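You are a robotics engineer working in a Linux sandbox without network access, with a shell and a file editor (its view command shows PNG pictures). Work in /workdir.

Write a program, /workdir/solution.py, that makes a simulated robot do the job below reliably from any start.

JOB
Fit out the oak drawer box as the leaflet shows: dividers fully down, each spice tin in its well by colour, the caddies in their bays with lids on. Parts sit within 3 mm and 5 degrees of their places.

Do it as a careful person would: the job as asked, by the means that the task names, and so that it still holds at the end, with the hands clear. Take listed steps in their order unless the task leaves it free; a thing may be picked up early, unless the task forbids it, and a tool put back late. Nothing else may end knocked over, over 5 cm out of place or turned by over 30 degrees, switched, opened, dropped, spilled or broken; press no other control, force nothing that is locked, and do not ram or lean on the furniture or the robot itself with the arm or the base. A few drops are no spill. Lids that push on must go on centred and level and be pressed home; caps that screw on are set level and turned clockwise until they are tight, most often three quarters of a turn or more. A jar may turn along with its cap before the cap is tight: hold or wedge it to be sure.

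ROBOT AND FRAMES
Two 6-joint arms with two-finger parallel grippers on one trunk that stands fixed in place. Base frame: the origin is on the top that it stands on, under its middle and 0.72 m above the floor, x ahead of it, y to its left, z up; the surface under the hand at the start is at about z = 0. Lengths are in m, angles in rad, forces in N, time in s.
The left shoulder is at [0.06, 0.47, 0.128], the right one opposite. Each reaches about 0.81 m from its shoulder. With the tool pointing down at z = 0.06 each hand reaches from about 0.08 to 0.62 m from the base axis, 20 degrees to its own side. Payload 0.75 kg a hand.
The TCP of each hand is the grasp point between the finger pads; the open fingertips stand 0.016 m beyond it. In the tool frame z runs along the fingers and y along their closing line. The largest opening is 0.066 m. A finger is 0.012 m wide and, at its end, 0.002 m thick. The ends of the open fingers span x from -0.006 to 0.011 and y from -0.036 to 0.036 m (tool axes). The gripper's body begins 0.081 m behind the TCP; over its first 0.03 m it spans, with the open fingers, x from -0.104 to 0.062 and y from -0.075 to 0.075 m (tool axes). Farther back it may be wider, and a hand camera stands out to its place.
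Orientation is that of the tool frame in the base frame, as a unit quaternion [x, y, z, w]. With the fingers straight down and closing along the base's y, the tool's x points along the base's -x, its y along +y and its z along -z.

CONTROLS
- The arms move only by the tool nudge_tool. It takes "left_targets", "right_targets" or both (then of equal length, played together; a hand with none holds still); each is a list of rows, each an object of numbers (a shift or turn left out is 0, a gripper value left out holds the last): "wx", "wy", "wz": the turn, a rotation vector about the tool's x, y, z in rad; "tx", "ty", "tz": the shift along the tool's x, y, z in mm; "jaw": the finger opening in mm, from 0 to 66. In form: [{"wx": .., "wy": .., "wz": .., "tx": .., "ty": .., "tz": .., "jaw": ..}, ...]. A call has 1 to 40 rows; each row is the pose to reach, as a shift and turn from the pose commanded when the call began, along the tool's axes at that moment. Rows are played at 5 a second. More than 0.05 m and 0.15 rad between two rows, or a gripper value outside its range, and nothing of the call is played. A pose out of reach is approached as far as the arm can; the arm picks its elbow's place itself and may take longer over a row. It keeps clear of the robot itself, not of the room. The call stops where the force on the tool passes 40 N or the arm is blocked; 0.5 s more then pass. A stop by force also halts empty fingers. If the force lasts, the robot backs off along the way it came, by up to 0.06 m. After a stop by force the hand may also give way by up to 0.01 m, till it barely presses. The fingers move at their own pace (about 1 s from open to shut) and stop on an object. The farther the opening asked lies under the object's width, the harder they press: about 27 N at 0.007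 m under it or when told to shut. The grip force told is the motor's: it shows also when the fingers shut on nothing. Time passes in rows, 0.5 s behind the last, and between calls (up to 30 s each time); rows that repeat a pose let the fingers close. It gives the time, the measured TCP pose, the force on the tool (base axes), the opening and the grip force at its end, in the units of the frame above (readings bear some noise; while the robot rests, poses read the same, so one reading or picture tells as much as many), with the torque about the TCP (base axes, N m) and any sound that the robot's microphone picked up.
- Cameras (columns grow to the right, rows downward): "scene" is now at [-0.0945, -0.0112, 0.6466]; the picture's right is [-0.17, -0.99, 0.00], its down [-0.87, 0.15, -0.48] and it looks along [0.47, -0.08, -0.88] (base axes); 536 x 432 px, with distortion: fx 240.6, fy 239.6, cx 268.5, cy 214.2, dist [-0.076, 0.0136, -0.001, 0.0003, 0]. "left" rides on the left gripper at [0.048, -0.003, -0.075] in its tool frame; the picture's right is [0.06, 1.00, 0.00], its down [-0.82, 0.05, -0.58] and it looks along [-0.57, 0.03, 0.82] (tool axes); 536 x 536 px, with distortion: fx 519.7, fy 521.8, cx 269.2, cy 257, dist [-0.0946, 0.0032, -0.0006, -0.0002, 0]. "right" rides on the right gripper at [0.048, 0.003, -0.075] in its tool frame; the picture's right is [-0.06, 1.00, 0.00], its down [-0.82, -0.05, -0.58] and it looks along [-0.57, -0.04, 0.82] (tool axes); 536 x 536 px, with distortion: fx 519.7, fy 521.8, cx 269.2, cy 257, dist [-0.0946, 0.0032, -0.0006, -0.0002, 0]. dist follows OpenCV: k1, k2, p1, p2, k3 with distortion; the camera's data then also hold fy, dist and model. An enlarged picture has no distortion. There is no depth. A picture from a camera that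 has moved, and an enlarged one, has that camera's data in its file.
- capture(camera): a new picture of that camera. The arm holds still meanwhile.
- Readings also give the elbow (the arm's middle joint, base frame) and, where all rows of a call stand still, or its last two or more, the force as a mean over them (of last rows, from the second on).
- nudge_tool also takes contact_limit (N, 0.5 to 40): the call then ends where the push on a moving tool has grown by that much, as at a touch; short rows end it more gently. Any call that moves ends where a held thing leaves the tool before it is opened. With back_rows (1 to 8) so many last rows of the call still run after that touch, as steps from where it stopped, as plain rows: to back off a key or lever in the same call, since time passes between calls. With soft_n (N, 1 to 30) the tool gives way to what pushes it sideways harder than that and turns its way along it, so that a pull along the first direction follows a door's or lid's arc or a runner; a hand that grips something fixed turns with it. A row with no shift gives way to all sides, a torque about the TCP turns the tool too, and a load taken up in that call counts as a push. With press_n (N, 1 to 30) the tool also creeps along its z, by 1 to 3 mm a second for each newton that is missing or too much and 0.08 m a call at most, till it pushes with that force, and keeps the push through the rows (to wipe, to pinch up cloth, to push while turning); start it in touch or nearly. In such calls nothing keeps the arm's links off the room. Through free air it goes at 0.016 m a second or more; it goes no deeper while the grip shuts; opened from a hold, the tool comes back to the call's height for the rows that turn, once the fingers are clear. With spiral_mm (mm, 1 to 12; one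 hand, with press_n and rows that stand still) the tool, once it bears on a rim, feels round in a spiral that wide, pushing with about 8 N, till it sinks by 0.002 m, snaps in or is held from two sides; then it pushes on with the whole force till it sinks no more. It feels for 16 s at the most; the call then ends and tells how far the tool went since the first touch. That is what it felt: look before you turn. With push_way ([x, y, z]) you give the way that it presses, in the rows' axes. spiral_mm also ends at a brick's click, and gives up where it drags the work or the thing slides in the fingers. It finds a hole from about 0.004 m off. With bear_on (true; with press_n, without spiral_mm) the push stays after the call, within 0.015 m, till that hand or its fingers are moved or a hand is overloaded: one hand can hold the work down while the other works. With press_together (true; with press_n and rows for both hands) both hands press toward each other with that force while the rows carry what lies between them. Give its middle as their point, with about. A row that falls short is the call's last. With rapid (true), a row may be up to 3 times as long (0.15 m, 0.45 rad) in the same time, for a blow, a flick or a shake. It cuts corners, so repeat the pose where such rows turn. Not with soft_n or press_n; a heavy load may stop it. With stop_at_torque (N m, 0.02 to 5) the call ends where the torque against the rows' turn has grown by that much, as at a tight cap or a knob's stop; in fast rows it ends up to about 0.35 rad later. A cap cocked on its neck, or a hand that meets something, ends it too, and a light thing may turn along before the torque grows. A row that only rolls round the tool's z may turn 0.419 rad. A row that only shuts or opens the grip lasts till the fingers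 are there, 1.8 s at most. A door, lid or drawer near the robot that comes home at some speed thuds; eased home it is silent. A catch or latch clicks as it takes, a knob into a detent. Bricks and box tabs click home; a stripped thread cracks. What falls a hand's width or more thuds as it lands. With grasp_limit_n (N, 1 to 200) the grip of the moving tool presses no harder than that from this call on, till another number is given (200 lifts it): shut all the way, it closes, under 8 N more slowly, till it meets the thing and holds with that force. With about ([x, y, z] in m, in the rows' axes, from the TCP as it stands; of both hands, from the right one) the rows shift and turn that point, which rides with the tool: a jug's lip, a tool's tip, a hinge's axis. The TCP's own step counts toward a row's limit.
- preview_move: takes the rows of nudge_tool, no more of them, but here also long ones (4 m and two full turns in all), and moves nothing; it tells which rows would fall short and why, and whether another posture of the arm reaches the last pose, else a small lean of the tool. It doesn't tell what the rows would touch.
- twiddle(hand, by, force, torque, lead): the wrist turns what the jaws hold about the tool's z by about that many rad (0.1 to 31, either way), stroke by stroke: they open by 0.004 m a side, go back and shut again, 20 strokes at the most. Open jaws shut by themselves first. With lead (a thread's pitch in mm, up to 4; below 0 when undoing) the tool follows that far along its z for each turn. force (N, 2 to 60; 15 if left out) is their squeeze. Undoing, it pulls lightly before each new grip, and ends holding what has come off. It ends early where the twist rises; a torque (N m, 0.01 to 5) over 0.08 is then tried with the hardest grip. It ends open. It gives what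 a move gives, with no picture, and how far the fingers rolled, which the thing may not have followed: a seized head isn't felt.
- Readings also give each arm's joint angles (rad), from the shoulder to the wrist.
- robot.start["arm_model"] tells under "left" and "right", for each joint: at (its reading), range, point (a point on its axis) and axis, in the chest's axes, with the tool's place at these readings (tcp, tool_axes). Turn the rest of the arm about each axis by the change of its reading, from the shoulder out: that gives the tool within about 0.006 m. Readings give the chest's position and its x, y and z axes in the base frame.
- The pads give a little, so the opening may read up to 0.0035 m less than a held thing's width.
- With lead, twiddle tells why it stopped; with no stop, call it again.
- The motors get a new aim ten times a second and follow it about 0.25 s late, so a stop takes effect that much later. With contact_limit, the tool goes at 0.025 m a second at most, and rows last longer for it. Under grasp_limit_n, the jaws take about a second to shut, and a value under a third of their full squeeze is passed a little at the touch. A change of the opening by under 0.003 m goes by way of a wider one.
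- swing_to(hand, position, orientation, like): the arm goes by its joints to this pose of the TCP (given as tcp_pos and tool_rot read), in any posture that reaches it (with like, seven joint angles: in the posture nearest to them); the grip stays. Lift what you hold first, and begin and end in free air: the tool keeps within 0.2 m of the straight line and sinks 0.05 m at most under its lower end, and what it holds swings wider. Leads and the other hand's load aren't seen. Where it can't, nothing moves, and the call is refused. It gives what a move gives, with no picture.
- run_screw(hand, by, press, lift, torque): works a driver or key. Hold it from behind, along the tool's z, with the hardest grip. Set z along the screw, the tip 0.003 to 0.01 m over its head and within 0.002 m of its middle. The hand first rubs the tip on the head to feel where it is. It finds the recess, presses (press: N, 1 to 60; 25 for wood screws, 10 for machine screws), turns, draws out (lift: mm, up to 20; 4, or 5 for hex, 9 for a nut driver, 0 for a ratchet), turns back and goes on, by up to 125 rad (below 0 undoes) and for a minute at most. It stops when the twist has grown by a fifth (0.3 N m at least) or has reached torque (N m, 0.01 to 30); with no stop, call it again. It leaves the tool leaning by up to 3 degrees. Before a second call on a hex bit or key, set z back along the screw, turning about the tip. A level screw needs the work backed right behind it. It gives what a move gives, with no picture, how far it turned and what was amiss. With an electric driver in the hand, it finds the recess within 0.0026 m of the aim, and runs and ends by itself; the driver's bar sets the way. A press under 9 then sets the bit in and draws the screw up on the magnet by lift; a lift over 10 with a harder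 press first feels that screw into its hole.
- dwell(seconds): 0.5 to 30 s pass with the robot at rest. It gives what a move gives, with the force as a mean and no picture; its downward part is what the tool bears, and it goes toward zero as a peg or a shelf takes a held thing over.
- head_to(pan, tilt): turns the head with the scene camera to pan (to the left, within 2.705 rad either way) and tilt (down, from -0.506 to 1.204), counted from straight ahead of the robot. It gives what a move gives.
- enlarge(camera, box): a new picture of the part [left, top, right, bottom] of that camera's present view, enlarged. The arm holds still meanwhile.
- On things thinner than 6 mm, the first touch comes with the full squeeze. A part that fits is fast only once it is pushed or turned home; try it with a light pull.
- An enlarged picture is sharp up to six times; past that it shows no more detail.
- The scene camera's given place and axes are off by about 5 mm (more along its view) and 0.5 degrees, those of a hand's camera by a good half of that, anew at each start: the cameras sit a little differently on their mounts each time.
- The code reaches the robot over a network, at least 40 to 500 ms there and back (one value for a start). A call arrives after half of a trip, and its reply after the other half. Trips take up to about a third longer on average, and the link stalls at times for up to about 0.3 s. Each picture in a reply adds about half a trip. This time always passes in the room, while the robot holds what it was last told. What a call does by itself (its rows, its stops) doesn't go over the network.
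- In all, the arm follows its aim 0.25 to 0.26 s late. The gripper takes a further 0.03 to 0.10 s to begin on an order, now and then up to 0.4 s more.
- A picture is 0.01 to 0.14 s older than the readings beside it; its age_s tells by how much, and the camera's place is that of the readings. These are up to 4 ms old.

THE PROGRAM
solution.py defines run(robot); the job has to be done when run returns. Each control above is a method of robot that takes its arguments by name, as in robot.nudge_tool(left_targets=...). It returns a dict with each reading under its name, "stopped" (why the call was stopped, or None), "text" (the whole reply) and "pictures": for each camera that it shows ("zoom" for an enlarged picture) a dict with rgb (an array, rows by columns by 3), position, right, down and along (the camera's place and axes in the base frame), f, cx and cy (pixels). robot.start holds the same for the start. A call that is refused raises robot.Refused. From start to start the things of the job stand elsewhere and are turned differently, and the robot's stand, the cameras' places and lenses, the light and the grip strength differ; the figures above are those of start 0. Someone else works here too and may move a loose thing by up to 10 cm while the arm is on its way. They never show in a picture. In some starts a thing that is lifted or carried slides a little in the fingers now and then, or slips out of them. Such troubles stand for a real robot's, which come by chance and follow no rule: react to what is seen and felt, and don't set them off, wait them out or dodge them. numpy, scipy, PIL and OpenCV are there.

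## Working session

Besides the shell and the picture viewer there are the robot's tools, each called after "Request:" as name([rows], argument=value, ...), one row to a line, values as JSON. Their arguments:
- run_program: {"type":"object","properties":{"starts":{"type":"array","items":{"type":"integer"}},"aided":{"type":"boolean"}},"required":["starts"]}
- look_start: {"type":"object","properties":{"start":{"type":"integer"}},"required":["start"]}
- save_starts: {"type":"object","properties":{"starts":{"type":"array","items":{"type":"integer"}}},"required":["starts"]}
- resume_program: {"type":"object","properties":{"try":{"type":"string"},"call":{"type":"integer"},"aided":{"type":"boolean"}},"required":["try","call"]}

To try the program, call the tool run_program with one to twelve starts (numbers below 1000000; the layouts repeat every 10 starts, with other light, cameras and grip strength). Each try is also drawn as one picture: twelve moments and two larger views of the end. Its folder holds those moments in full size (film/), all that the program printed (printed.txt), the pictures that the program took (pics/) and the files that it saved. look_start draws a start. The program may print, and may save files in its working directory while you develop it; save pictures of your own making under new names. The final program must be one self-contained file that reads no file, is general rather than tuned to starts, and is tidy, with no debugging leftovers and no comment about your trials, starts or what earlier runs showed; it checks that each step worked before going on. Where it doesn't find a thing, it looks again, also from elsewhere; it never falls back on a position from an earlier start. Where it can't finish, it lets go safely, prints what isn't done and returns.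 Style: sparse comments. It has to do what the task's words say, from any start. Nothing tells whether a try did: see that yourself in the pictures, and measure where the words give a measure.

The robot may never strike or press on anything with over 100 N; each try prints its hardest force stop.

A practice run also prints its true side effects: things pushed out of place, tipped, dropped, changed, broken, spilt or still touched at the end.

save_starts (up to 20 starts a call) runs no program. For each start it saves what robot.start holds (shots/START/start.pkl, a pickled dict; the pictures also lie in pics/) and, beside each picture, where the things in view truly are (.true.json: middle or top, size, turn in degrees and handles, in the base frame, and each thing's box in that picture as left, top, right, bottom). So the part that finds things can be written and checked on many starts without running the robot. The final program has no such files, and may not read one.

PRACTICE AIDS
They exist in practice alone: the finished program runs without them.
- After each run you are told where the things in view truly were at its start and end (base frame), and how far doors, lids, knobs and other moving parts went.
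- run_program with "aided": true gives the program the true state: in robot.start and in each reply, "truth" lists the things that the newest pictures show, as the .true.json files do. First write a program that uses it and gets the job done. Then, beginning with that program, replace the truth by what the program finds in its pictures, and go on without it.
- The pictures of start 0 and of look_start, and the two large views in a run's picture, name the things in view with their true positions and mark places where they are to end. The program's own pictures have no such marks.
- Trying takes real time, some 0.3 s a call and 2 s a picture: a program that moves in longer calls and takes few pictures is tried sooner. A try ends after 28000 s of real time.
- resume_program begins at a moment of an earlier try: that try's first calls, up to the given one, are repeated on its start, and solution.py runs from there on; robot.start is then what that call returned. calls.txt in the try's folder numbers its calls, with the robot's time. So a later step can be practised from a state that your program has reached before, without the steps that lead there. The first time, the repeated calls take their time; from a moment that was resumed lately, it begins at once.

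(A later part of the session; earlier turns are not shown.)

```bash
cd /workdir && ls && wc -l src/*.py hooks.py && cat build.sh lg.sh pre.py && cat src/a_geom.py src/c_parts.py
```

```text
build.sh
crop.py
dev.py
hooks.py
lg.sh
mont.py
pics
pre.py
runs
shots
solution.py
src
start0
tmp
  142 src/a_geom.py
  342 src/b_vision.py
  148 src/c_parts.py
  110 src/d_find.py
  151 src/e_arm.py
  218 src/f_world.py
  261 src/g_plan.py
  334 src/h_job.py
   83 hooks.py
 1789 total
#!/bin/sh
cd /workdir; cat src/*.py $@ > solution.py; python -m pyflakes solution.py 2>/dev/null | grep -v "redefinition\|unused" ; python -c "import ast;ast.parse(open('solution.py').read())"; wc -l solution.py
#!/bin/sh
# lg.sh run from to [pattern]
awk -v a=$2 -v b=$3 '$1>=a && $1<=b' /workdir/runs/$1*/log.txt | grep -E "${4:-.}" | sed 's/  */ /g; s/-0\.0/0/g; s/\([( ]\)0\.0/\10/g' | cut -c1-${5:-200}
import glob as _g
for _f in sorted(_g.glob('/workdir/src/*.py'))+['/workdir/dev.py']: exec(compile(open(_f).read(),_f,'exec'))
def kind_of(n): return {'oak drawer box':'box','dark grooved divider':'dark','twin slot divider':'twin','cross divider':'cross','dark spice rack':'rack','oak caddy':'caddy','caddy lid':'lid'}.get(n,'tin')
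def tpose(t):
    k=kind_of(t['name']); T=shift(*t['centre'][:2],t['foot_top_z'][0])@rz(t['yaw']*DEG)
    return T@shift(0,-.0245) if k=='box' else T@rz(-math.pi/2) if k=='twin' else T
class FakeRobot: start=pickle.load(open('/workdir/shots/0/start.pkl','rb'))
def unpic(d):
    p=Picture(dict(rgb=cv2.imdecode(d['png'],1),position=d['cam'][:3,3],right=d['cam'][:3,0],down=d['cam'][:3,1],along=d['cam'][:3,2],f=d['focal'][0],fy=d['focal'][1],cx=d['centre'][0]+.5,cy=d['centre'][1]+.5,dist=d['dist'])); return p
def replay(run,n):
    st,views,spreads,effort,truth=pickle.load(open(glob.glob(f'/workdir/runs/{run}/f{n:03d}.pkl')[0],'rb'))
    w=World(FakeRobot()); N={x.name:x for x in w.arms+[w.box,w.stand]+w.parts}; w.N=N; w.tint=st['tint']; w.truth=truth
    w.head=Picture(FakeRobot.start['pictures']['scene']); w.head.cam=st['head']
    for k,(p,l,d,g) in st['things'].items(): t=N[k]; t.parent=N.get(p); t.local=l; t.done=d; t.goal=g
    for k,d in st['arms'].items(): N[k].__dict__.update(d)
    return w,[(unpic(v[0]),)+tuple(N[a] for a in v[1:]) for v in views],{N[k]:s for k,s in spreads.items()},effort
import math
from collections import namedtuple

import cv2
import numpy as np
from scipy.spatial import ConvexHull

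MM = 0.001
DEG = math.pi / 180


# ---------------------------------------------------------------- poses

def rot(v):
    return cv2.Rodrigues(np.asarray(v, float))[0]


def rotvec(R):
    w = np.array([R[2, 1] - R[1, 2], R[0, 2] - R[2, 0], R[1, 0] - R[0, 1]]) / 2
    s, c = np.linalg.norm(w), (R[0, 0] + R[1, 1] + R[2, 2] - 1) / 2
    if c < -0.9:
        return cv2.Rodrigues(np.ascontiguousarray(R[:3, :3]))[0].ravel()
    return w if s < 1e-12 else w * math.atan2(s, c) / s


def pose(p=(0, 0, 0), R=None):
    T = np.eye(4)
    T[:3, 3] = p
    if R is not None:
        T[:3, :3] = R
    return T


def shift(x=0.0, y=0.0, z=0.0):
    return pose((x, y, z))


def turn(axis, a):
    i, j = (axis + 1) % 3, (axis + 2) % 3
    T = np.eye(4)
    T[i, i] = T[j, j] = math.cos(a)
    T[j, i] = math.sin(a)
    T[i, j] = -T[j, i]
    return T


def rx(a):
    return turn(0, a)


def ry(a):
    return turn(1, a)


def rz(a):
    return turn(2, a)


def inv(T):
    return pose(-T[:3, :3].T @ T[:3, 3], T[:3, :3].T)


def apply(T, P):
    return np.asarray(P) @ T[:3, :3].T + T[:3, 3]


def moved(T, d):
    """T shifted by d[:3] and turned about its own origin by d[3:], both in its parent's axes."""
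    return pose(T[:3, 3] + d[:3], rot(d[3:]) @ T[:3, :3])


def gap(A, B):
    """The d for which moved(B, d) is A."""
    return np.r_[A[:3, 3] - B[:3, 3], rotvec(A[:3, :3] @ B[:3, :3].T)]


def apart(A, B):
    d = gap(A, B)
    return np.linalg.norm(d[:3]), np.linalg.norm(d[3:])


def yaw_of(T):
    return math.atan2(T[1, 0] - T[0, 1], T[0, 0] + T[1, 1])


def wrap(a, period=2 * math.pi):
    return (a + period / 2) % period - period / 2


def from_quat(q):
    q = np.asarray(q, float) / np.linalg.norm(q)
    s = np.linalg.norm(q[:3])
    return rot(q[:3] / max(s, 1e-12) * 2 * math.atan2(s, q[3]))


def to_quat(T):
    v = rotvec(T[:3, :3])
    a = np.linalg.norm(v)
    return [float(x) for x in np.r_[v / max(a, 1e-12) * math.sin(a / 2), math.cos(a / 2)]]


# ---------------------------------------------------------------- arm kinematics

UPPER, UPPER_LEAN, FORE, HAND = 0.30585, 0.19595, 0.3, 0.1998
Q_LOW = np.array([-3.05, -1.81, 0.30, -3.05, 0.0, -3.05])
Q_HIGH = np.array([3.05, 1.22, 3.10, 3.05, 2.19, 3.05])
SHOULDER = {"left": np.array([0.06, 0.47, 0.128]), "right": np.array([0.06, -0.47, 0.128])}


def links(side, q):
    """Frames at the shoulder, elbow, wrist (before and after its bend) and TCP."""
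    a = pose(SHOULDER[side]) @ rz(q[0]) @ ry(q[1] + UPPER_LEAN)
    b = a @ shift(z=UPPER) @ ry(q[2] - UPPER_LEAN)
    c = b @ shift(z=FORE) @ rz(q[3])
    d = c @ ry(q[4])
    return a, b, c, d, d @ shift(z=HAND) @ rz(q[5])


def forward(side, q):
    return links(side, q)[-1]


def jacobian(side, q):
    a, b, c, d, e = links(side, q)
    axes = np.array([(0, 0, 1), a[:3, 1], b[:3, 1], c[:3, 2], c[:3, 1], d[:3, 2]])
    at = np.array([T[:3, 3] for T in (a, a, b, c, c, c)])
    return np.r_[np.cross(axes, e[:3, 3] - at).T, axes.T]


def inverse(side, T):
    """Joint angles (elbow up) for a TCP pose, or None if it is out of reach."""
    w = T[:3, 3] - HAND * T[:3, 2] - SHOULDER[side]
    r = math.hypot(w[0], w[1])
    c = (r * r + w[2] ** 2 - UPPER ** 2 - FORE ** 2) / (2 * UPPER * FORE)
    if abs(c) >= 1:
        return None
    bend = math.acos(c)
    lean = math.atan2(r, w[2]) - math.atan2(FORE * math.sin(bend), UPPER + FORE * c)
    waist = math.atan2(w[1], w[0])
    R = (rz(waist) @ ry(lean + bend))[:3, :3].T @ T[:3, :3]
    return np.array([waist, lean - UPPER_LEAN, bend + UPPER_LEAN, math.atan2(R[1, 2], R[0, 2]),
                     math.acos(min(1.0, max(-1.0, R[2, 2]))), math.atan2(R[2, 1], -R[2, 0])])


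# ---------------------------------------------------------------- the kit (origin under the middle, long axis y)

GROOVES, SLOT_Y, FLOOR, RIM, WELL_PITCH = (-66.5, 0.0, 66.5), 23.5, 8, 62, 46


def box_shape():
    """The green front is at +y."""
    s = Shape().block((-141, 141), (-130, 130), (0, FLOOR)).block((-148, 148), (130, 148), (0, 74), True)
    s.block((-141, -133), (-130, 130), (0, RIM)).block((129, 141), (-130, 130), (0, RIM))
    s.block((-141, 141), (-130, -122), (0, RIM)).block((-141, 141), (122, 130), (0, RIM))
    s.path((-141, 130, 0), (-141, -130, 0), (141, -130, 0), (141, 130, 0))
    s.frame((-141, 141), (-130, 130), RIM).posts((-141, 141), (-130, 130), (0, RIM))
    s.posts((-129, 129), (-118, 118), (FLOOR, RIM))
    for z in (FLOOR, RIM):
        s.path((129, -118, z), (129, 118, z))

    def grooved_wall(at, half, grooves):
        cuts = [-half, *grooves, half]
        for a, b in zip(cuts, cuts[1:]):
            i, j = a in grooves, b in grooves
            s.block(*zip(at(a + 4.3 * i, 0, 0), at(b - 4.3 * j, 5, RIM)))
            s.path(at(a + 5.6 * i, 0, RIM), at(b - 5.6 * j, 0, RIM))
            s.path(at(a + 4.3 * i, 0, FLOOR), at(b - 4.3 * j, 0, FLOOR))
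        for g in grooves:
            s.path(at(g - 5.6, 0, RIM), at(g - 5.6, 4, RIM), at(g + 5.6, 4, RIM), at(g + 5.6, 0, RIM))
            for side in (-4.3, 4.3):
                for depth in (0, 4):
                    s.path(at(g + side, depth, FLOOR), at(g + side, depth, RIM - 4))

    grooved_wall(lambda a, depth, z: (a, 118 + depth, z), 129, GROOVES)
    grooved_wall(lambda a, depth, z: (a, -118 - depth, z), 129, GROOVES)
    grooved_wall(lambda a, depth, z: (-129 - depth, a, z), 118, (SLOT_Y,))
    return s


def dark_shape():
    a, b = SLOT_Y - 4.4, SLOT_Y + 4.4
    s = Shape().block((-1, 4), (-121.5, 121.5), (0, 40))
    s.block((-4, 4), (-121.5, a), (0, 40)).block((-4, 4), (b, 121.5), (0, 40))
    outline = [(-4, -121.5), (-4, a), (-1, a), (-1, b), (-4, b), (-4, 121.5), (4, 121.5), (4, -121.5), (-4, -121.5)]
    for z in (0, 40):
        s.path(*[(x, y, z) for x, y in outline])
    return s.posts((-4, 4), (-121.5, 121.5), (0, 40)).posts((-4,), (a, b), (0, 40))


def board(s, outline):
    for x in (-4, 4):
        s.path(*[(x, y, z) for y, z in outline + outline[:1]])
    for y, z in outline:
        if z in (0, 40):
            s.path((-4, y, z), (4, y, z))
    return s


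def twin_shape():
    s = Shape().block((-4, 4), (-99.25, 98.25), (0, 19.5))
    for y in ((-99.25, -37.65), (-28.85, 28.85), (37.65, 98.25)):
        s.block((-4, 4), y, (0, 40))
    notch = [(-5.5, 40), (-4.4, 37), (-4.4, 19.5), (4.4, 19.5), (4.4, 37), (5.5, 40)]
    slots = [(c + y, z) for c in (-33.25, 33.25) for y, z in notch]
    return board(s, [(-99.25, 0), (-99.25, 40)] + slots + [(98.25, 40), (98.25, 0)])


def cross_shape():
    a, b = SLOT_Y - 4.4, SLOT_Y + 4.4
    s = Shape().block((-4, 4), (-121.5, 121.5), (20.5, 40))
    s.block((-4, 4), (-121.5, a), (0, 40)).block((-4, 4), (b, 121.5), (0, 40))
    return board(s, [(-121.5, 0), (-121.5, 40), (121.5, 40), (121.5, 0), (b, 0), (b, 20.5), (a, 20.5), (a, 0)])


def rack_shape():
    s = Shape().block((-28, 28), (-117, 117), (0, 22), True)
    for y in np.arange(-2, 3) * WELL_PITCH:
        s.hole(y, 20.7).ring(20.7, 22, y).ring(20.7, 0, y)
    return s


def caddy_shape():
    s = Shape().block((-28, 28), (-44, 44), (0, 5))
    for k in (-1, 1):
        s.block((23 * k, 28 * k), (-44, 44), (0, 54)).block((-28, 28), (39 * k, 44 * k), (0, 54))
    s.frame((-28, 28), (-44, 44), 0).frame((-28, 28), (-44, 44), 54).posts((-28, 28), (-44, 44), (0, 54))
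    return s.frame((-23, 23), (-39, 39), 54)


def lid_shape():
    s = Shape().block((-28, 28), (-44, 44), (6, 10.4), True).block((-22, 22), (-38, 38), (0, 6))
    return s.rod(7, (10.4, 25)).ring(6.5, 25.7)


SHAPES = {
    "box": box_shape(), "dark": dark_shape(), "twin": twin_shape(), "cross": cross_shape(), "rack": rack_shape(),
    "tin": Shape().rod(20, (0, 60)).ring(20, 0).ring(20, 60), "caddy": caddy_shape(), "lid": lid_shape(),
    "stand": Shape().block((-80, 80), (-99, -79), (0, 16), True).block((-80, 80), (79, 99), (0, 16), True),
}
HANDLE = Shape().block((-55, 55), (148, 182), (0, 50))
STAND_SLOTS = {"dark divider": 60, "twin divider": 20, "cross divider 1": -20, "cross divider 2": -60}
TIN_COLOURS = ("black", "white", "green", "yellow", "red")

# Places in the box's frame, as the leaflet shows them.
BAYS = [shift(x * MM, 72.75 * MM, FLOOR * MM) for x in (-99.75, -33.25, 33.25)]
PLACES = {
    "dark": [shift(GROOVES[2] * MM, 0, FLOOR * MM)],
    "twin": [shift(-33.25 * MM, SLOT_Y * MM, FLOOR * MM) @ rz(-math.pi / 2)],
    "cross": [shift(x * MM, 0, FLOOR * MM) for x in GROOVES[:2]],
    "rack": [shift(99.75 * MM, 0, FLOOR * MM)],
    "tin": [shift(99.75 * MM, k * WELL_PITCH * MM, FLOOR * MM) for k in (2, 1, 0, -1, -2)],
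    "caddy": BAYS,
    "lid": [bay @ shift(z=48 * MM) for bay in BAYS],
}

# Log red/green, blue/green and brightness against the worktop: mean and spread.
COLOURS = {
    "oak": ((0.07, -0.12, -0.25), (0.10, 0.14, 0.60)), "brown": ((0.10, 0.04, -0.95), (0.09, 0.12, 0.40)),
    "black": ((-0.11, 0.20, -0.95), (0.09, 0.14, 0.40)), "white": ((-0.13, 0.19, 0.30), (0.09, 0.12, 0.35)),
    "green": ((-0.52, -0.18, -0.55), (0.20, 0.20, 0.50)), "yellow": ((0.07, -0.82, -0.12), (0.15, 0.28, 0.50)),
    "red": ((0.68, 0.14, -0.60), (0.28, 0.20, 0.50)),
}


# ---------------------------------------------------------------- the robot's solids

TIP = 16.2 * MM


def finger_shape(k):
    tip = [(-1.5, 0, 16.2), (8.5, 0, 16.2), (8.5, 1.5 * k, 16.2), (-1.5, 1.5 * k, 16.2)]
    waist = [(-20, 5.1 * k, -35), (18.3, 5.1 * k, -35), (18.3, 25.3 * k, -35), (-20, 25.3 * k, -35)]
    root = [(x, y * k, z) for x, z in ((-24, -48), (30, -46), (-18, -75), (18, -75)) for y in (7, 27)]
    s = Shape().wedge(tip + waist).wedge(waist + root).path(*tip[:2])
    for a, b in zip(tip, waist):
        s.path(a, b)
    return s


FINGERS = {k: finger_shape(k) for k in (-1, 1)}
PALM = (Shape().block((-20, 20), (-75, 75), (-98, -74)).block((-30, 30), (-40, 40), (-100, -81))
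        .block((-36, 20), (-22, 22), (-140, -95)).block((-22, 22), (-25, 25), (-218, -140))
        .block((-111, -63), (-21, 21), (-134, -95)).block((-70, -30), (-10, 10), (-138, -112)))
LENS = Shape().block((42, 63), (-11, 11), (-92, -72)).block((20, 50), (-4, 4), (-92, -82))
FOREARM = Shape().block((-20, 20), (-25, 25), (-25, 315)).block((-22, 38), (-27, 27), (120, 235))
UPPER_ARM = Shape().block((-45, 22), (-40, 40), (-30, 325))
ARM_BASE = Shape().rod(105, (0, 12)).rod(72, (0, 85)).rod(58, (0, 150))
POLE = Shape().rod(48, (0, 25)).rod(24, (0, 600))
HAND_CAMERA = {"left": pose(np.array([47.39, -2.86, -74.13]) * MM, rot([-0.4901, -0.4620, 1.4592])),
               "right": pose(np.array([47.65, 2.98, -74.99]) * MM, rot([-0.4687, -0.4981, 1.5744]))}
```

```bash
cd /workdir && cat src/e_arm.py src/g_plan.py
```

```text
# ---------------------------------------------------------------- the arms

DOWN = ry(math.pi)
OPEN = 66 * MM
JOINT_SIGNS = {"left": np.array([-1, 1, 1, -1, 1, -1]), "right": np.ones(6)}
JOINT_ERROR = np.array([0.015, 0.015, 0.015, 0.04, 0.04, 0.04])
BASE_ERROR = np.array([6, 5, 2]) * MM


class Trouble(Exception):
    """A step did not work."""


class Dropped(Trouble):
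    """The part has left the fingers."""


def weight_torque(side, q):
    a, b, _, d, _ = links(side, q)
    masses = [(0.79, a, 0.21, 2), (0.73, b, 0.184, 3), (0.715, d, 0.1, 5)]
    axes = [(1, a, a[:3, 1]), (2, b, b[:3, 1]), (3, d, b[:3, 2]), (4, d, d[:3, 1])]
    torque = np.zeros(6)
    for kg, T, z, joints in masses:
        for j, pivot, axis in axes[:joints - 1]:
            arm = T[:3, 3] + z * T[:3, 2] - pivot[:3, 3]
            torque[j] += 9.81 * kg * (axis[0] * arm[1] - axis[1] * arm[0])
    return torque


def arm_solids(side, H, q, jaw):
    upper, fore = links(side, q)[:2]
    fingers = [(FINGERS[k], H @ shift(y=k * jaw / 2)) for k in (-1, 1)]
    return fingers + [(PALM, H), (LENS, H), (FOREARM, fore), (UPPER_ARM, upper)]


class Arm:
    """Moves one arm against its joints' friction and learns how its true pose differs from the readings."""

    def __init__(self, robot, side):
        self.robot, self.name = robot, side
        self.camera, self.wide = HAND_CAMERA[side], Picture(robot.start["pictures"][side])
        rng = np.random.default_rng(0)
        self.waves = rng.normal(size=(12, 6)) * [2.0, 2.0, 1.5, 1.0, 1.0, 1.0]
        self.read(robot.start)
        self.error = np.zeros(self.error_model(self.q).shape[1])
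        self.error_cov = np.eye(len(self.error))
        self.slack = np.zeros(6)
        self.drag = np.zeros((3, 6))
        self.command, self.jaw = None, OPEN

    def read(self, reply):
        self.q = np.array(reply[self.name + "_joint angles"])[[0, 1, 3, 4, 5, 6]] * JOINT_SIGNS[self.name]
        self.width = reply[self.name + "_grip_width"]

    def error_model(self, q):
        """How joint offsets, sag, a shifted base and a smooth remainder move the TCP."""
        J, phase = jacobian(self.name, q), self.waves @ q
        smooth = np.r_[np.cos(phase), np.sin(phase)] / math.sqrt(len(phase))
        return np.c_[J * JOINT_ERROR, np.eye(6)[:, :3] * BASE_ERROR,
                     (J * weight_torque(self.name, q))[:, 1:5] * [0.0015, 0.002, 0.008, 0.008],
                     np.kron(smooth, np.diag([MM] * 3 + [0.004] * 3))]

    def true_pose(self, q):
        return moved(forward(self.name, q), self.error_model(q) @ self.error + self.slack)

    def at(self, poses=()):
        return poses[self.name] if self.name in poses else self.true_pose(self.q)

    def spread(self):
        A = self.error_model(self.q)
        return A @ self.error_cov @ A.T + np.diag([0.5 * MM] * 3 + [0.002] * 3) ** 2

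    def learn(self, H, cov):
        A, prior = self.error_model(self.q), self.spread()
        gain = self.error_cov @ A.T @ np.linalg.inv(prior)
        seen = gap(H, forward(self.name, self.q))
        self.error = self.error + gain @ (seen - A @ self.error)
        self.error_cov = self.error_cov - gain @ (prior - cov) @ gain.T
        self.slack = seen - A @ self.error

    def rough_joints(self, H):
        q = inverse(self.name, shift(*-self.error[6:9] * BASE_ERROR) @ H)
        return None if q is None else q - self.error[:6] * JOINT_ERROR

    def joints(self, H):
        """The joint readings at which the TCP truly is at H, or None."""
        q = self.rough_joints(H)
        for _ in range(3):
            if q is not None:
                q = inverse(self.name, moved(H, -self.error_model(q) @ self.error - self.slack))
        return q if q is not None and (q > Q_LOW).all() and (q < Q_HIGH).all() else None

    def solids(self, poses=()):
        return arm_solids(self.name, self.at(poses), self.q, self.width)

    def picture(self, points=None):
        """A picture from the hand, enlarged if points are given. Its camera data refine the joint readings."""
        if points is None:
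            picture = Picture(self.robot.capture(camera=self.name)["pictures"][self.name])
        else:
            picture = enlarged(self.robot, self.name, self.wide, apply(inv(self.at() @ self.camera), points))
        q = inverse(self.name, picture.cam @ inv(HAND_CAMERA[self.name]))
        if q is not None and np.abs(q - self.q).max() < 0.03:
            self.q = q
        return picture

    def lead(self, q, way):
        """How far the command must lie from q for joints that arrive there going the given way."""
        g = weight_torque(self.name, q)
        friction = np.array([3, 8, 5.5, 2.5, 2.5, 5]) + np.abs(g) * [0, 2, 1, 0, 0, 0]
        learned = self.drag[way.astype(int), np.arange(6)]
        return 0.001 * (g * [0, 3.5, 2.5, 12, 12, 0] + way * friction) + learned

    def swing(self, T):
        self.read(self.robot.swing_to(hand=self.name, position=T[:3, 3].tolist(), orientation=to_quat(T)))
        self.command = T

    def play(self, poses, jaws):
        for first in range(0, len(poses), 40):
            rows = []
            for T, jaw in zip(poses[first:first + 40], jaws[first:]):
                D = inv(self.command) @ T
                values = np.r_[rotvec(D[:3, :3]), D[:3, 3] / MM, min(66.0, max(0.0, jaw / MM))].tolist()
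                rows.append(dict(zip(("wx", "wy", "wz", "tx", "ty", "tz", "jaw"), values)))
            reply = self.robot.nudge_tool(**{self.name + "_targets": rows})
            self.read(reply)
            self.command, self.jaw = T, jaw
            if reply["stopped"]:
                self.command = forward(self.name, self.q)
                raise (Dropped if "left the tool" in reply["stopped"] else Trouble)(reply["stopped"])

    def grip(self, jaw, rows=5):
        self.play([self.command] * rows, [jaw] * rows)

    def follow(self, path, jaw=None, rest=2, free=True):
        """Takes the TCP through true poses, one a row; in free air it also learns the friction from the outcome."""
        aims, before, way = [], self.q, np.zeros(6)
        for H in path:
            q = self.joints(H)
            if q is None:
                raise Trouble(f"out of the {self.name} arm's reach")
            moves = np.abs(q - before) > 1e-3
            way, before = np.where(moves, np.sign(q - before), way), np.where(moves, q, before)
            aims.append(forward(self.name, q + self.lead(q, way)))
        if rest:
            aims += aims[-1:] * rest + [forward(self.name, q + self.lead(q, 0 * way))]
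        self.play(aims, [self.jaw if jaw is None else jaw] * len(aims))
        if free and rest:
            self.drag[way.astype(int), np.arange(6)] += 0.3 * np.abs(way) * np.clip(q - self.q, -0.006, 0.006)


# ---------------------------------------------------------------- choosing grips

CRUISE = 0.105
PAD_X = 2.5 * MM

# first and last are (arm, grasp); the part goes to its goal in the box, or else to a stop on the way.
Plan = namedtuple("Plan", "cost first meeting last goal stop")


def block_points(shape, step=14 * MM):
    out = []
    for lo, hi in shape.blocks:
        axes = [np.linspace(a, b, 1 + math.ceil((b - a) / step)) for a, b in zip(lo, hi)]
        P = np.stack(np.meshgrid(*axes), -1).reshape(-1, 3)
        out.append(P[((P == lo) | (P == hi)).any(1)])
    return np.concatenate(out)


def finger_points():
    """Rim of the finger on the +y side, with its pad, from the tip to the root."""
    profile = np.array([(0, -3, 9, 0, 2), (14, -7, 11.5, 0, 8), (51, -20, 18.3, 5, 25.3), (63, -24, 31, 6, 27),
                        (90, -18, 18, 7, 27)])
    out = []
    for h in (0, 3, 6, 9, 12, 16, 20, 25, 31, 37, 44, 51, 63, 76, 90):
        x0, x1, y0, y1 = [np.interp(h, profile[:, 0], column) for column in profile.T[1:]]
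        out += [(x, y, TIP / MM - h) for x in np.linspace(x0, x1, 3 + (h > 18) * 2) for y in (y0, y1)]
    return np.array(out) * MM


FINGER_POINTS = finger_points()
BODY_POINTS = np.r_[block_points(PALM), block_points(LENS)]
FOREARM_POINTS = block_points(FOREARM, 30 * MM)


def hand_points(jaw):
    one = FINGER_POINTS + (0, jaw / 2, 0)
    return np.r_[one, one * (1, -1, 1), BODY_POINTS]


def clearance(points, H, solids):
    """Room between points of the hand and the solids, less an allowance that grows away from the fingertips."""
    P = apply(H, points)
    room = P[:, 2]
    for shape, T in solids:
        room = np.minimum(room, shape.distance(apply(inv(T), P)))
    return float((room - 0.05 * (TIP - points[:, 2])).min())


class Grasp:
    """The fingertips lie at `tip` (mm, part's frame); at yaw 0 they close along the part's y."""

    def __init__(self, tip, yaw, pitch, width, cost):
        self.T = shift(*np.array(tip) * MM) @ rz(yaw * DEG) @ DOWN @ ry(pitch * DEG) @ shift(-PAD_X, 0, -TIP)
        self.width, self.cost = width * MM, cost + (pitch / 35) ** 2
        self.wide, self.loose = min(OPEN, self.width + 22 * MM), self.width + 5 * MM


def grasps(kind):
    across, leans = (90, -90), (0, -10, 10, -20, 20, -30, 30)
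    if kind in ("dark", "twin", "cross"):
        places = {"twin": (0, -12, 12, -56, 56, -75, 75)}.get(kind, (0, -12, -28, -46, 46, -64, 64, -82, 82))
        return [Grasp((0, y, 15), a, p, 8, (y / 60) ** 2) for y in places for a in across for p in leans]
    if kind == "rack":
        return [Grasp((0, 0, 6), a, p, 52, 0) for a in (0, 180) for p in leans[:5]]
    if kind == "tin":
        return [Grasp((0, 0, z), a, p, 40, (z - 38) / 10)
                for z in (38, 42, 46) for a in range(0, 360, 15) for p in leans[:5]]
    if kind == "lid":
        return [Grasp(np.r_[6 * math.sin(p * DEG) * rz(a * DEG)[:2, 0], 13.5 + abs(p) / 12], a, p, 14, 0)
                for a in range(0, 360, 15) for p in leans]
    leans += (-40, 40)
    return ([Grasp((0, y, 43), a, p, 56, abs(y) / 60) for y in (0, -20, 20) for a in across for p in leans]
            + [Grasp((x, y, 43), a, p, 5, 0.3 + abs(y) / 40)
               for x in (-25.5, 25.5) for y in (0, -15, 15) for a in across for p in leans]
            + [Grasp((x, y, 43), a, p, 5, 0.6 + abs(x) / 40)
               for x in (0, -8, 8) for y in (-41.5, 41.5) for a in (0, 180) for p in leans])


def alike(kind):
    """The turns that leave a part looking the same."""
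    step = {"tin": 15, "rack": 180, "caddy": 180, "lid": 180}.get(kind, 360)
    return [rz(a * DEG) for a in range(0, 360, step)]


def raised(T, height):
    return shift(z=height) @ T


def strain(arm, H):
    """How awkward a pose is for the arm; infinite where it is not safely within reach."""
    q = arm.rough_joints(H)
    if q is None or (q < Q_LOW + (0.1, 0.1, 0.2, 0.3, 0.4, 0.15)).any() or (q > Q_HIGH - (0.1, 0.1, 0.2, 0.3, 0.06, 0.15)).any():
        return math.inf
    return 2 * max(0.0, 1.0 - q[2]) ** 2 + 0.02 * q[5] ** 2 + 2 * max(0.0, 0.8 - q[4]) ** 2


def crowding(room, wanted):
    return math.inf if room < 0.3 * MM else 2 * max(0.0, 1 - room / wanted) ** 2


class Planner:
    """Picks hands and grips for one part, with a hand-over or a stop on the way where one grip cannot do it all."""

    def __init__(self, world, thing):
        self.world, self.thing = world, thing
        usable = [g for g in grasps(thing.kind)
                  if clearance(BODY_POINTS, raised(g.T, 1), [(thing.shape, shift(z=1))]) > 2 * MM]
        self.holds = [(arm, g) for arm in world.arms for g in usable]
        self.solids = [(t.shape, t.at()) for t in world.things() if t is not thing] + world.fixtures
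        self.solids.append((HANDLE, world.box.at()))
        self.side_limit = max(0.7, max(abs(t.at()[1, 3]) for t in world.things()) + 0.08)
        self.known = {}

    def room(self, H, jaw):
        key = (H.round(4) + 0.0).tobytes(), jaw
            near = [(s, T) for s, T in self.solids if s.distance(apply(inv(T), H[None, :3, 3]))[0] < 0.17]
            points = hand_points(jaw)
            self.known[key] = min(clearance(points, H, near), self.side_limit - np.abs(apply(H, points)[:, 1]).max())

    def hidden(self, T, holds):
        """The share of the part's outline that the hands hide from the scene camera."""
        shape, back = self.thing.shape, inv(self.world.head.cam)
        P = apply(back @ T, shape.edges(inv(back @ T)[:3, 3])[0][::9])
        P = P[unhidden(P, [(shape, back @ T, SNUG)])]
        solids = [(s, back @ S, 2 * MM) for arm, g in holds
                  for s, S in arm_solids(arm.name, T @ g.T, arm.rough_joints(T @ g.T), g.width)]
        return 1 - unhidden(P, solids).mean()

    @staticmethod
    def reach(arm, T, g):
        return max(strain(arm, T @ g.T), strain(arm, raised(T @ g.T, CRUISE - T[2, 3])))

    def picking(self, arm, g, T):
        cost = self.reach(arm, T, g)
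        if cost < math.inf:
            upper = links(arm.name, arm.rough_joints(T @ g.T))[0]
            own = clearance(BODY_POINTS, T @ g.T, [(UPPER_ARM, upper)] + self.world.fixtures) - 8 * MM
            cost += crowding(self.room(T @ g.T, g.wide), 8 * MM) + crowding(own, 25 * MM)
        return cost

    def placing(self, arm, g, goals):
        best = math.inf, None
        for goal in goals:
            T = self.world.box.at() @ goal
            key = arm.name, ((T @ g.T).round(4) + 0.0).tobytes()
                cost = 2 * self.reach(arm, T, g)
                if cost < math.inf:
                    cost += crowding(self.room(T @ g.T, g.loose), 4 * MM)
                if cost < math.inf:
                    cost += 1.5 * self.hidden(raised(T, 0.04), [(arm, g)])
                self.known[key] = cost
            if self.known[key] < best[0]:
                best = self.known[key], goal
        return best

    def meeting(self, giver, g, taker, h):
        """The part's pose for passing it from one hand to the other, with its cost."""
        def hand(T, grasp):
            return arm_solids("left", T @ grasp.T, np.zeros(6), grasp.wide)[:4]

        high = shift(z=1)
        for a, b in ((g, h), (h, g)):
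            if any(clearance(hand_points(a.wide), high @ a.T @ shift(z=-d), hand(high, b)) < 18 * MM for d in (0, 0.05)):
                return math.inf, None
        spots = [shift(x, y, CRUISE) @ rz(a * DEG) for x in (0.24, 0.3, 0.36) for y in (-0.05, 0, 0.05)
                 for a in range(0, 360, 20)]
        best = math.inf, None
        for cost, T in sorted(((sum(strain(arm, T @ grasp.T @ shift(z=-0.05)) + strain(arm, T @ grasp.T)
                                    for arm, grasp in ((giver, g), (taker, h))) / 2, T) for T in spots), key=lambda x: x[0]):
            if cost >= best[0]:
                break
            for (arm, a), (second, b) in (((giver, g), (taker, h)), ((taker, h), (giver, g))):
                solids = arm_solids(second.name, T @ b.T, second.rough_joints(T @ b.T), b.wide) + self.world.fixtures
                H = T @ a.T @ shift(z=-0.05)
                fore = links(arm.name, arm.rough_joints(T @ a.T))[1]
                room = min([clearance(BODY_POINTS, homeward(arm, H, d), solids) for d in (0.03, 0.07, 0.12)]
                           + [s.distance(apply(inv(S) @ fore, FOREARM_POINTS)).min() for s, S in solids])
                cost += crowding(room - 15 * MM, 20 * MM) + 0.1 * strain(arm, homeward(arm, H, 0.12))
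            cost += self.hidden(T, [(giver, g), (taker, h)])
            if cost < best[0]:
                best = cost, T
        return best

    def by_hand_over(self, picks, places, limit):
        pairs = sorted(((2 + c + 0.5 * a[1].cost + d + b[1].cost, a, b) for a, c in picks.items()
                        for b, (d, _) in places.items() if a[0] is not b[0] and apart(a[1].T, b[1].T)[0] > 0.045),
                       key=lambda x: x[0])
        found = []
        for cost, a, b in pairs[:1500]:
            if cost >= limit or len(found) == 4:
                break
            extra, T = self.meeting(*a, *b)
            if T is not None:
                found.append(Plan(cost + extra, a, T, b, places[b][1], None))
                limit = min(limit, cost + extra)
        return found

    def free_spots(self):
        """Level places with room for the part, those most evenly within both arms' reach first."""
        box = self.world.box.at()
        P = np.array([(x, y, 0.005) for x in np.arange(0.06, 0.53, 0.02) for y in np.arange(-0.22, 0.23, 0.02)])
        room = np.min([s.distance(apply(inv(T), P)) for s, T in self.solids], 0)
        radius = np.linalg.norm(corners(self.thing.shape, np.eye(4))[0, :2])
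        spots = []
        for p in sorted(P[room > radius + 0.018], key=lambda p: math.hypot(p[0] - 0.06, abs(p[1]) + 0.47)):
            if len(spots) < 8 and all(np.linalg.norm(p[:2] - T[:2, 3]) > 0.05 for T in spots):
                spots.append(shift(*p[:2]))
        spots = [(0.0, T @ rz(a * DEG)) for T in spots for a in range(0, 360, 30)]
        if self.thing.kind == "caddy":
            spots += [(1.5, box @ shift(BAYS[1][0, 3], y, 48 * MM) @ rz(a * DEG)) for y in (-0.03, -0.065) for a in (90, -90)]
        return spots

    def by_stop(self, picks, places):
        firsts = sorted(picks, key=lambda a: picks[a] + a[1].cost)[:60]
        seconds = sorted(places, key=lambda b: places[b][0] + b[1].cost)[:60]
        found = []
        for cost, T in self.free_spots():
            chosen = []
            for options in ([(picks[a], a) for a in firsts], [(places[b][0], b) for b in seconds]):
                options = sorted(options, key=lambda x: x[0] + x[1][1].cost + self.reach(x[1][0], T, x[1][1]))[:4]
                c, hold = min(((c + h[1].cost + self.picking(*h, T), h) for c, h in options), key=lambda x: x[0],
                              default=(math.inf, None))
                cost += 0.8 * c
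                chosen.append(hold)
                if cost == math.inf:
                    break
            found.append(Plan(2 + cost, chosen[0], None, chosen[0], None, T))
        return found

    def plan(self, goals, may_stop=True):
        thing = self.thing
        goals = [goal @ S for goal in goals for S in alike(thing.kind)]
        if thing.parent in self.world.arms:
            picks = {(thing.parent, thing.grasp): 0.0}
        else:
            picks = {hold: self.picking(*hold, thing.at()) for hold in self.holds}
        picks = {hold: cost for hold, cost in picks.items() if cost < math.inf}
        places = {hold: self.placing(*hold, goals) for hold in picks}
        plans = [Plan(picks[h] + h[1].cost + cost, h, None, h, goal, None) for h, (cost, goal) in places.items()]
        direct = min([math.inf] + [p.cost for p in plans])
        if direct > 4.5:
            places = {hold: self.placing(*hold, goals) for hold in self.holds}
            places = {hold: place for hold, place in places.items() if place[0] < math.inf}
            if thing in self.world.dividers:
                plans += self.by_hand_over(picks, places, direct)
            elif may_stop or direct == math.inf:
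                plans += self.by_stop(picks, places)
        best = min(plans, key=lambda p: p.cost, default=None)
        if best is None or best.cost == math.inf:
            raise Trouble("no way to grip it")
        return best


def homeward(arm, H, distance):
    way = (SHOULDER[arm.name] - H[:3, 3])[:2]
    return shift(*way / np.linalg.norm(way) * distance) @ H
```

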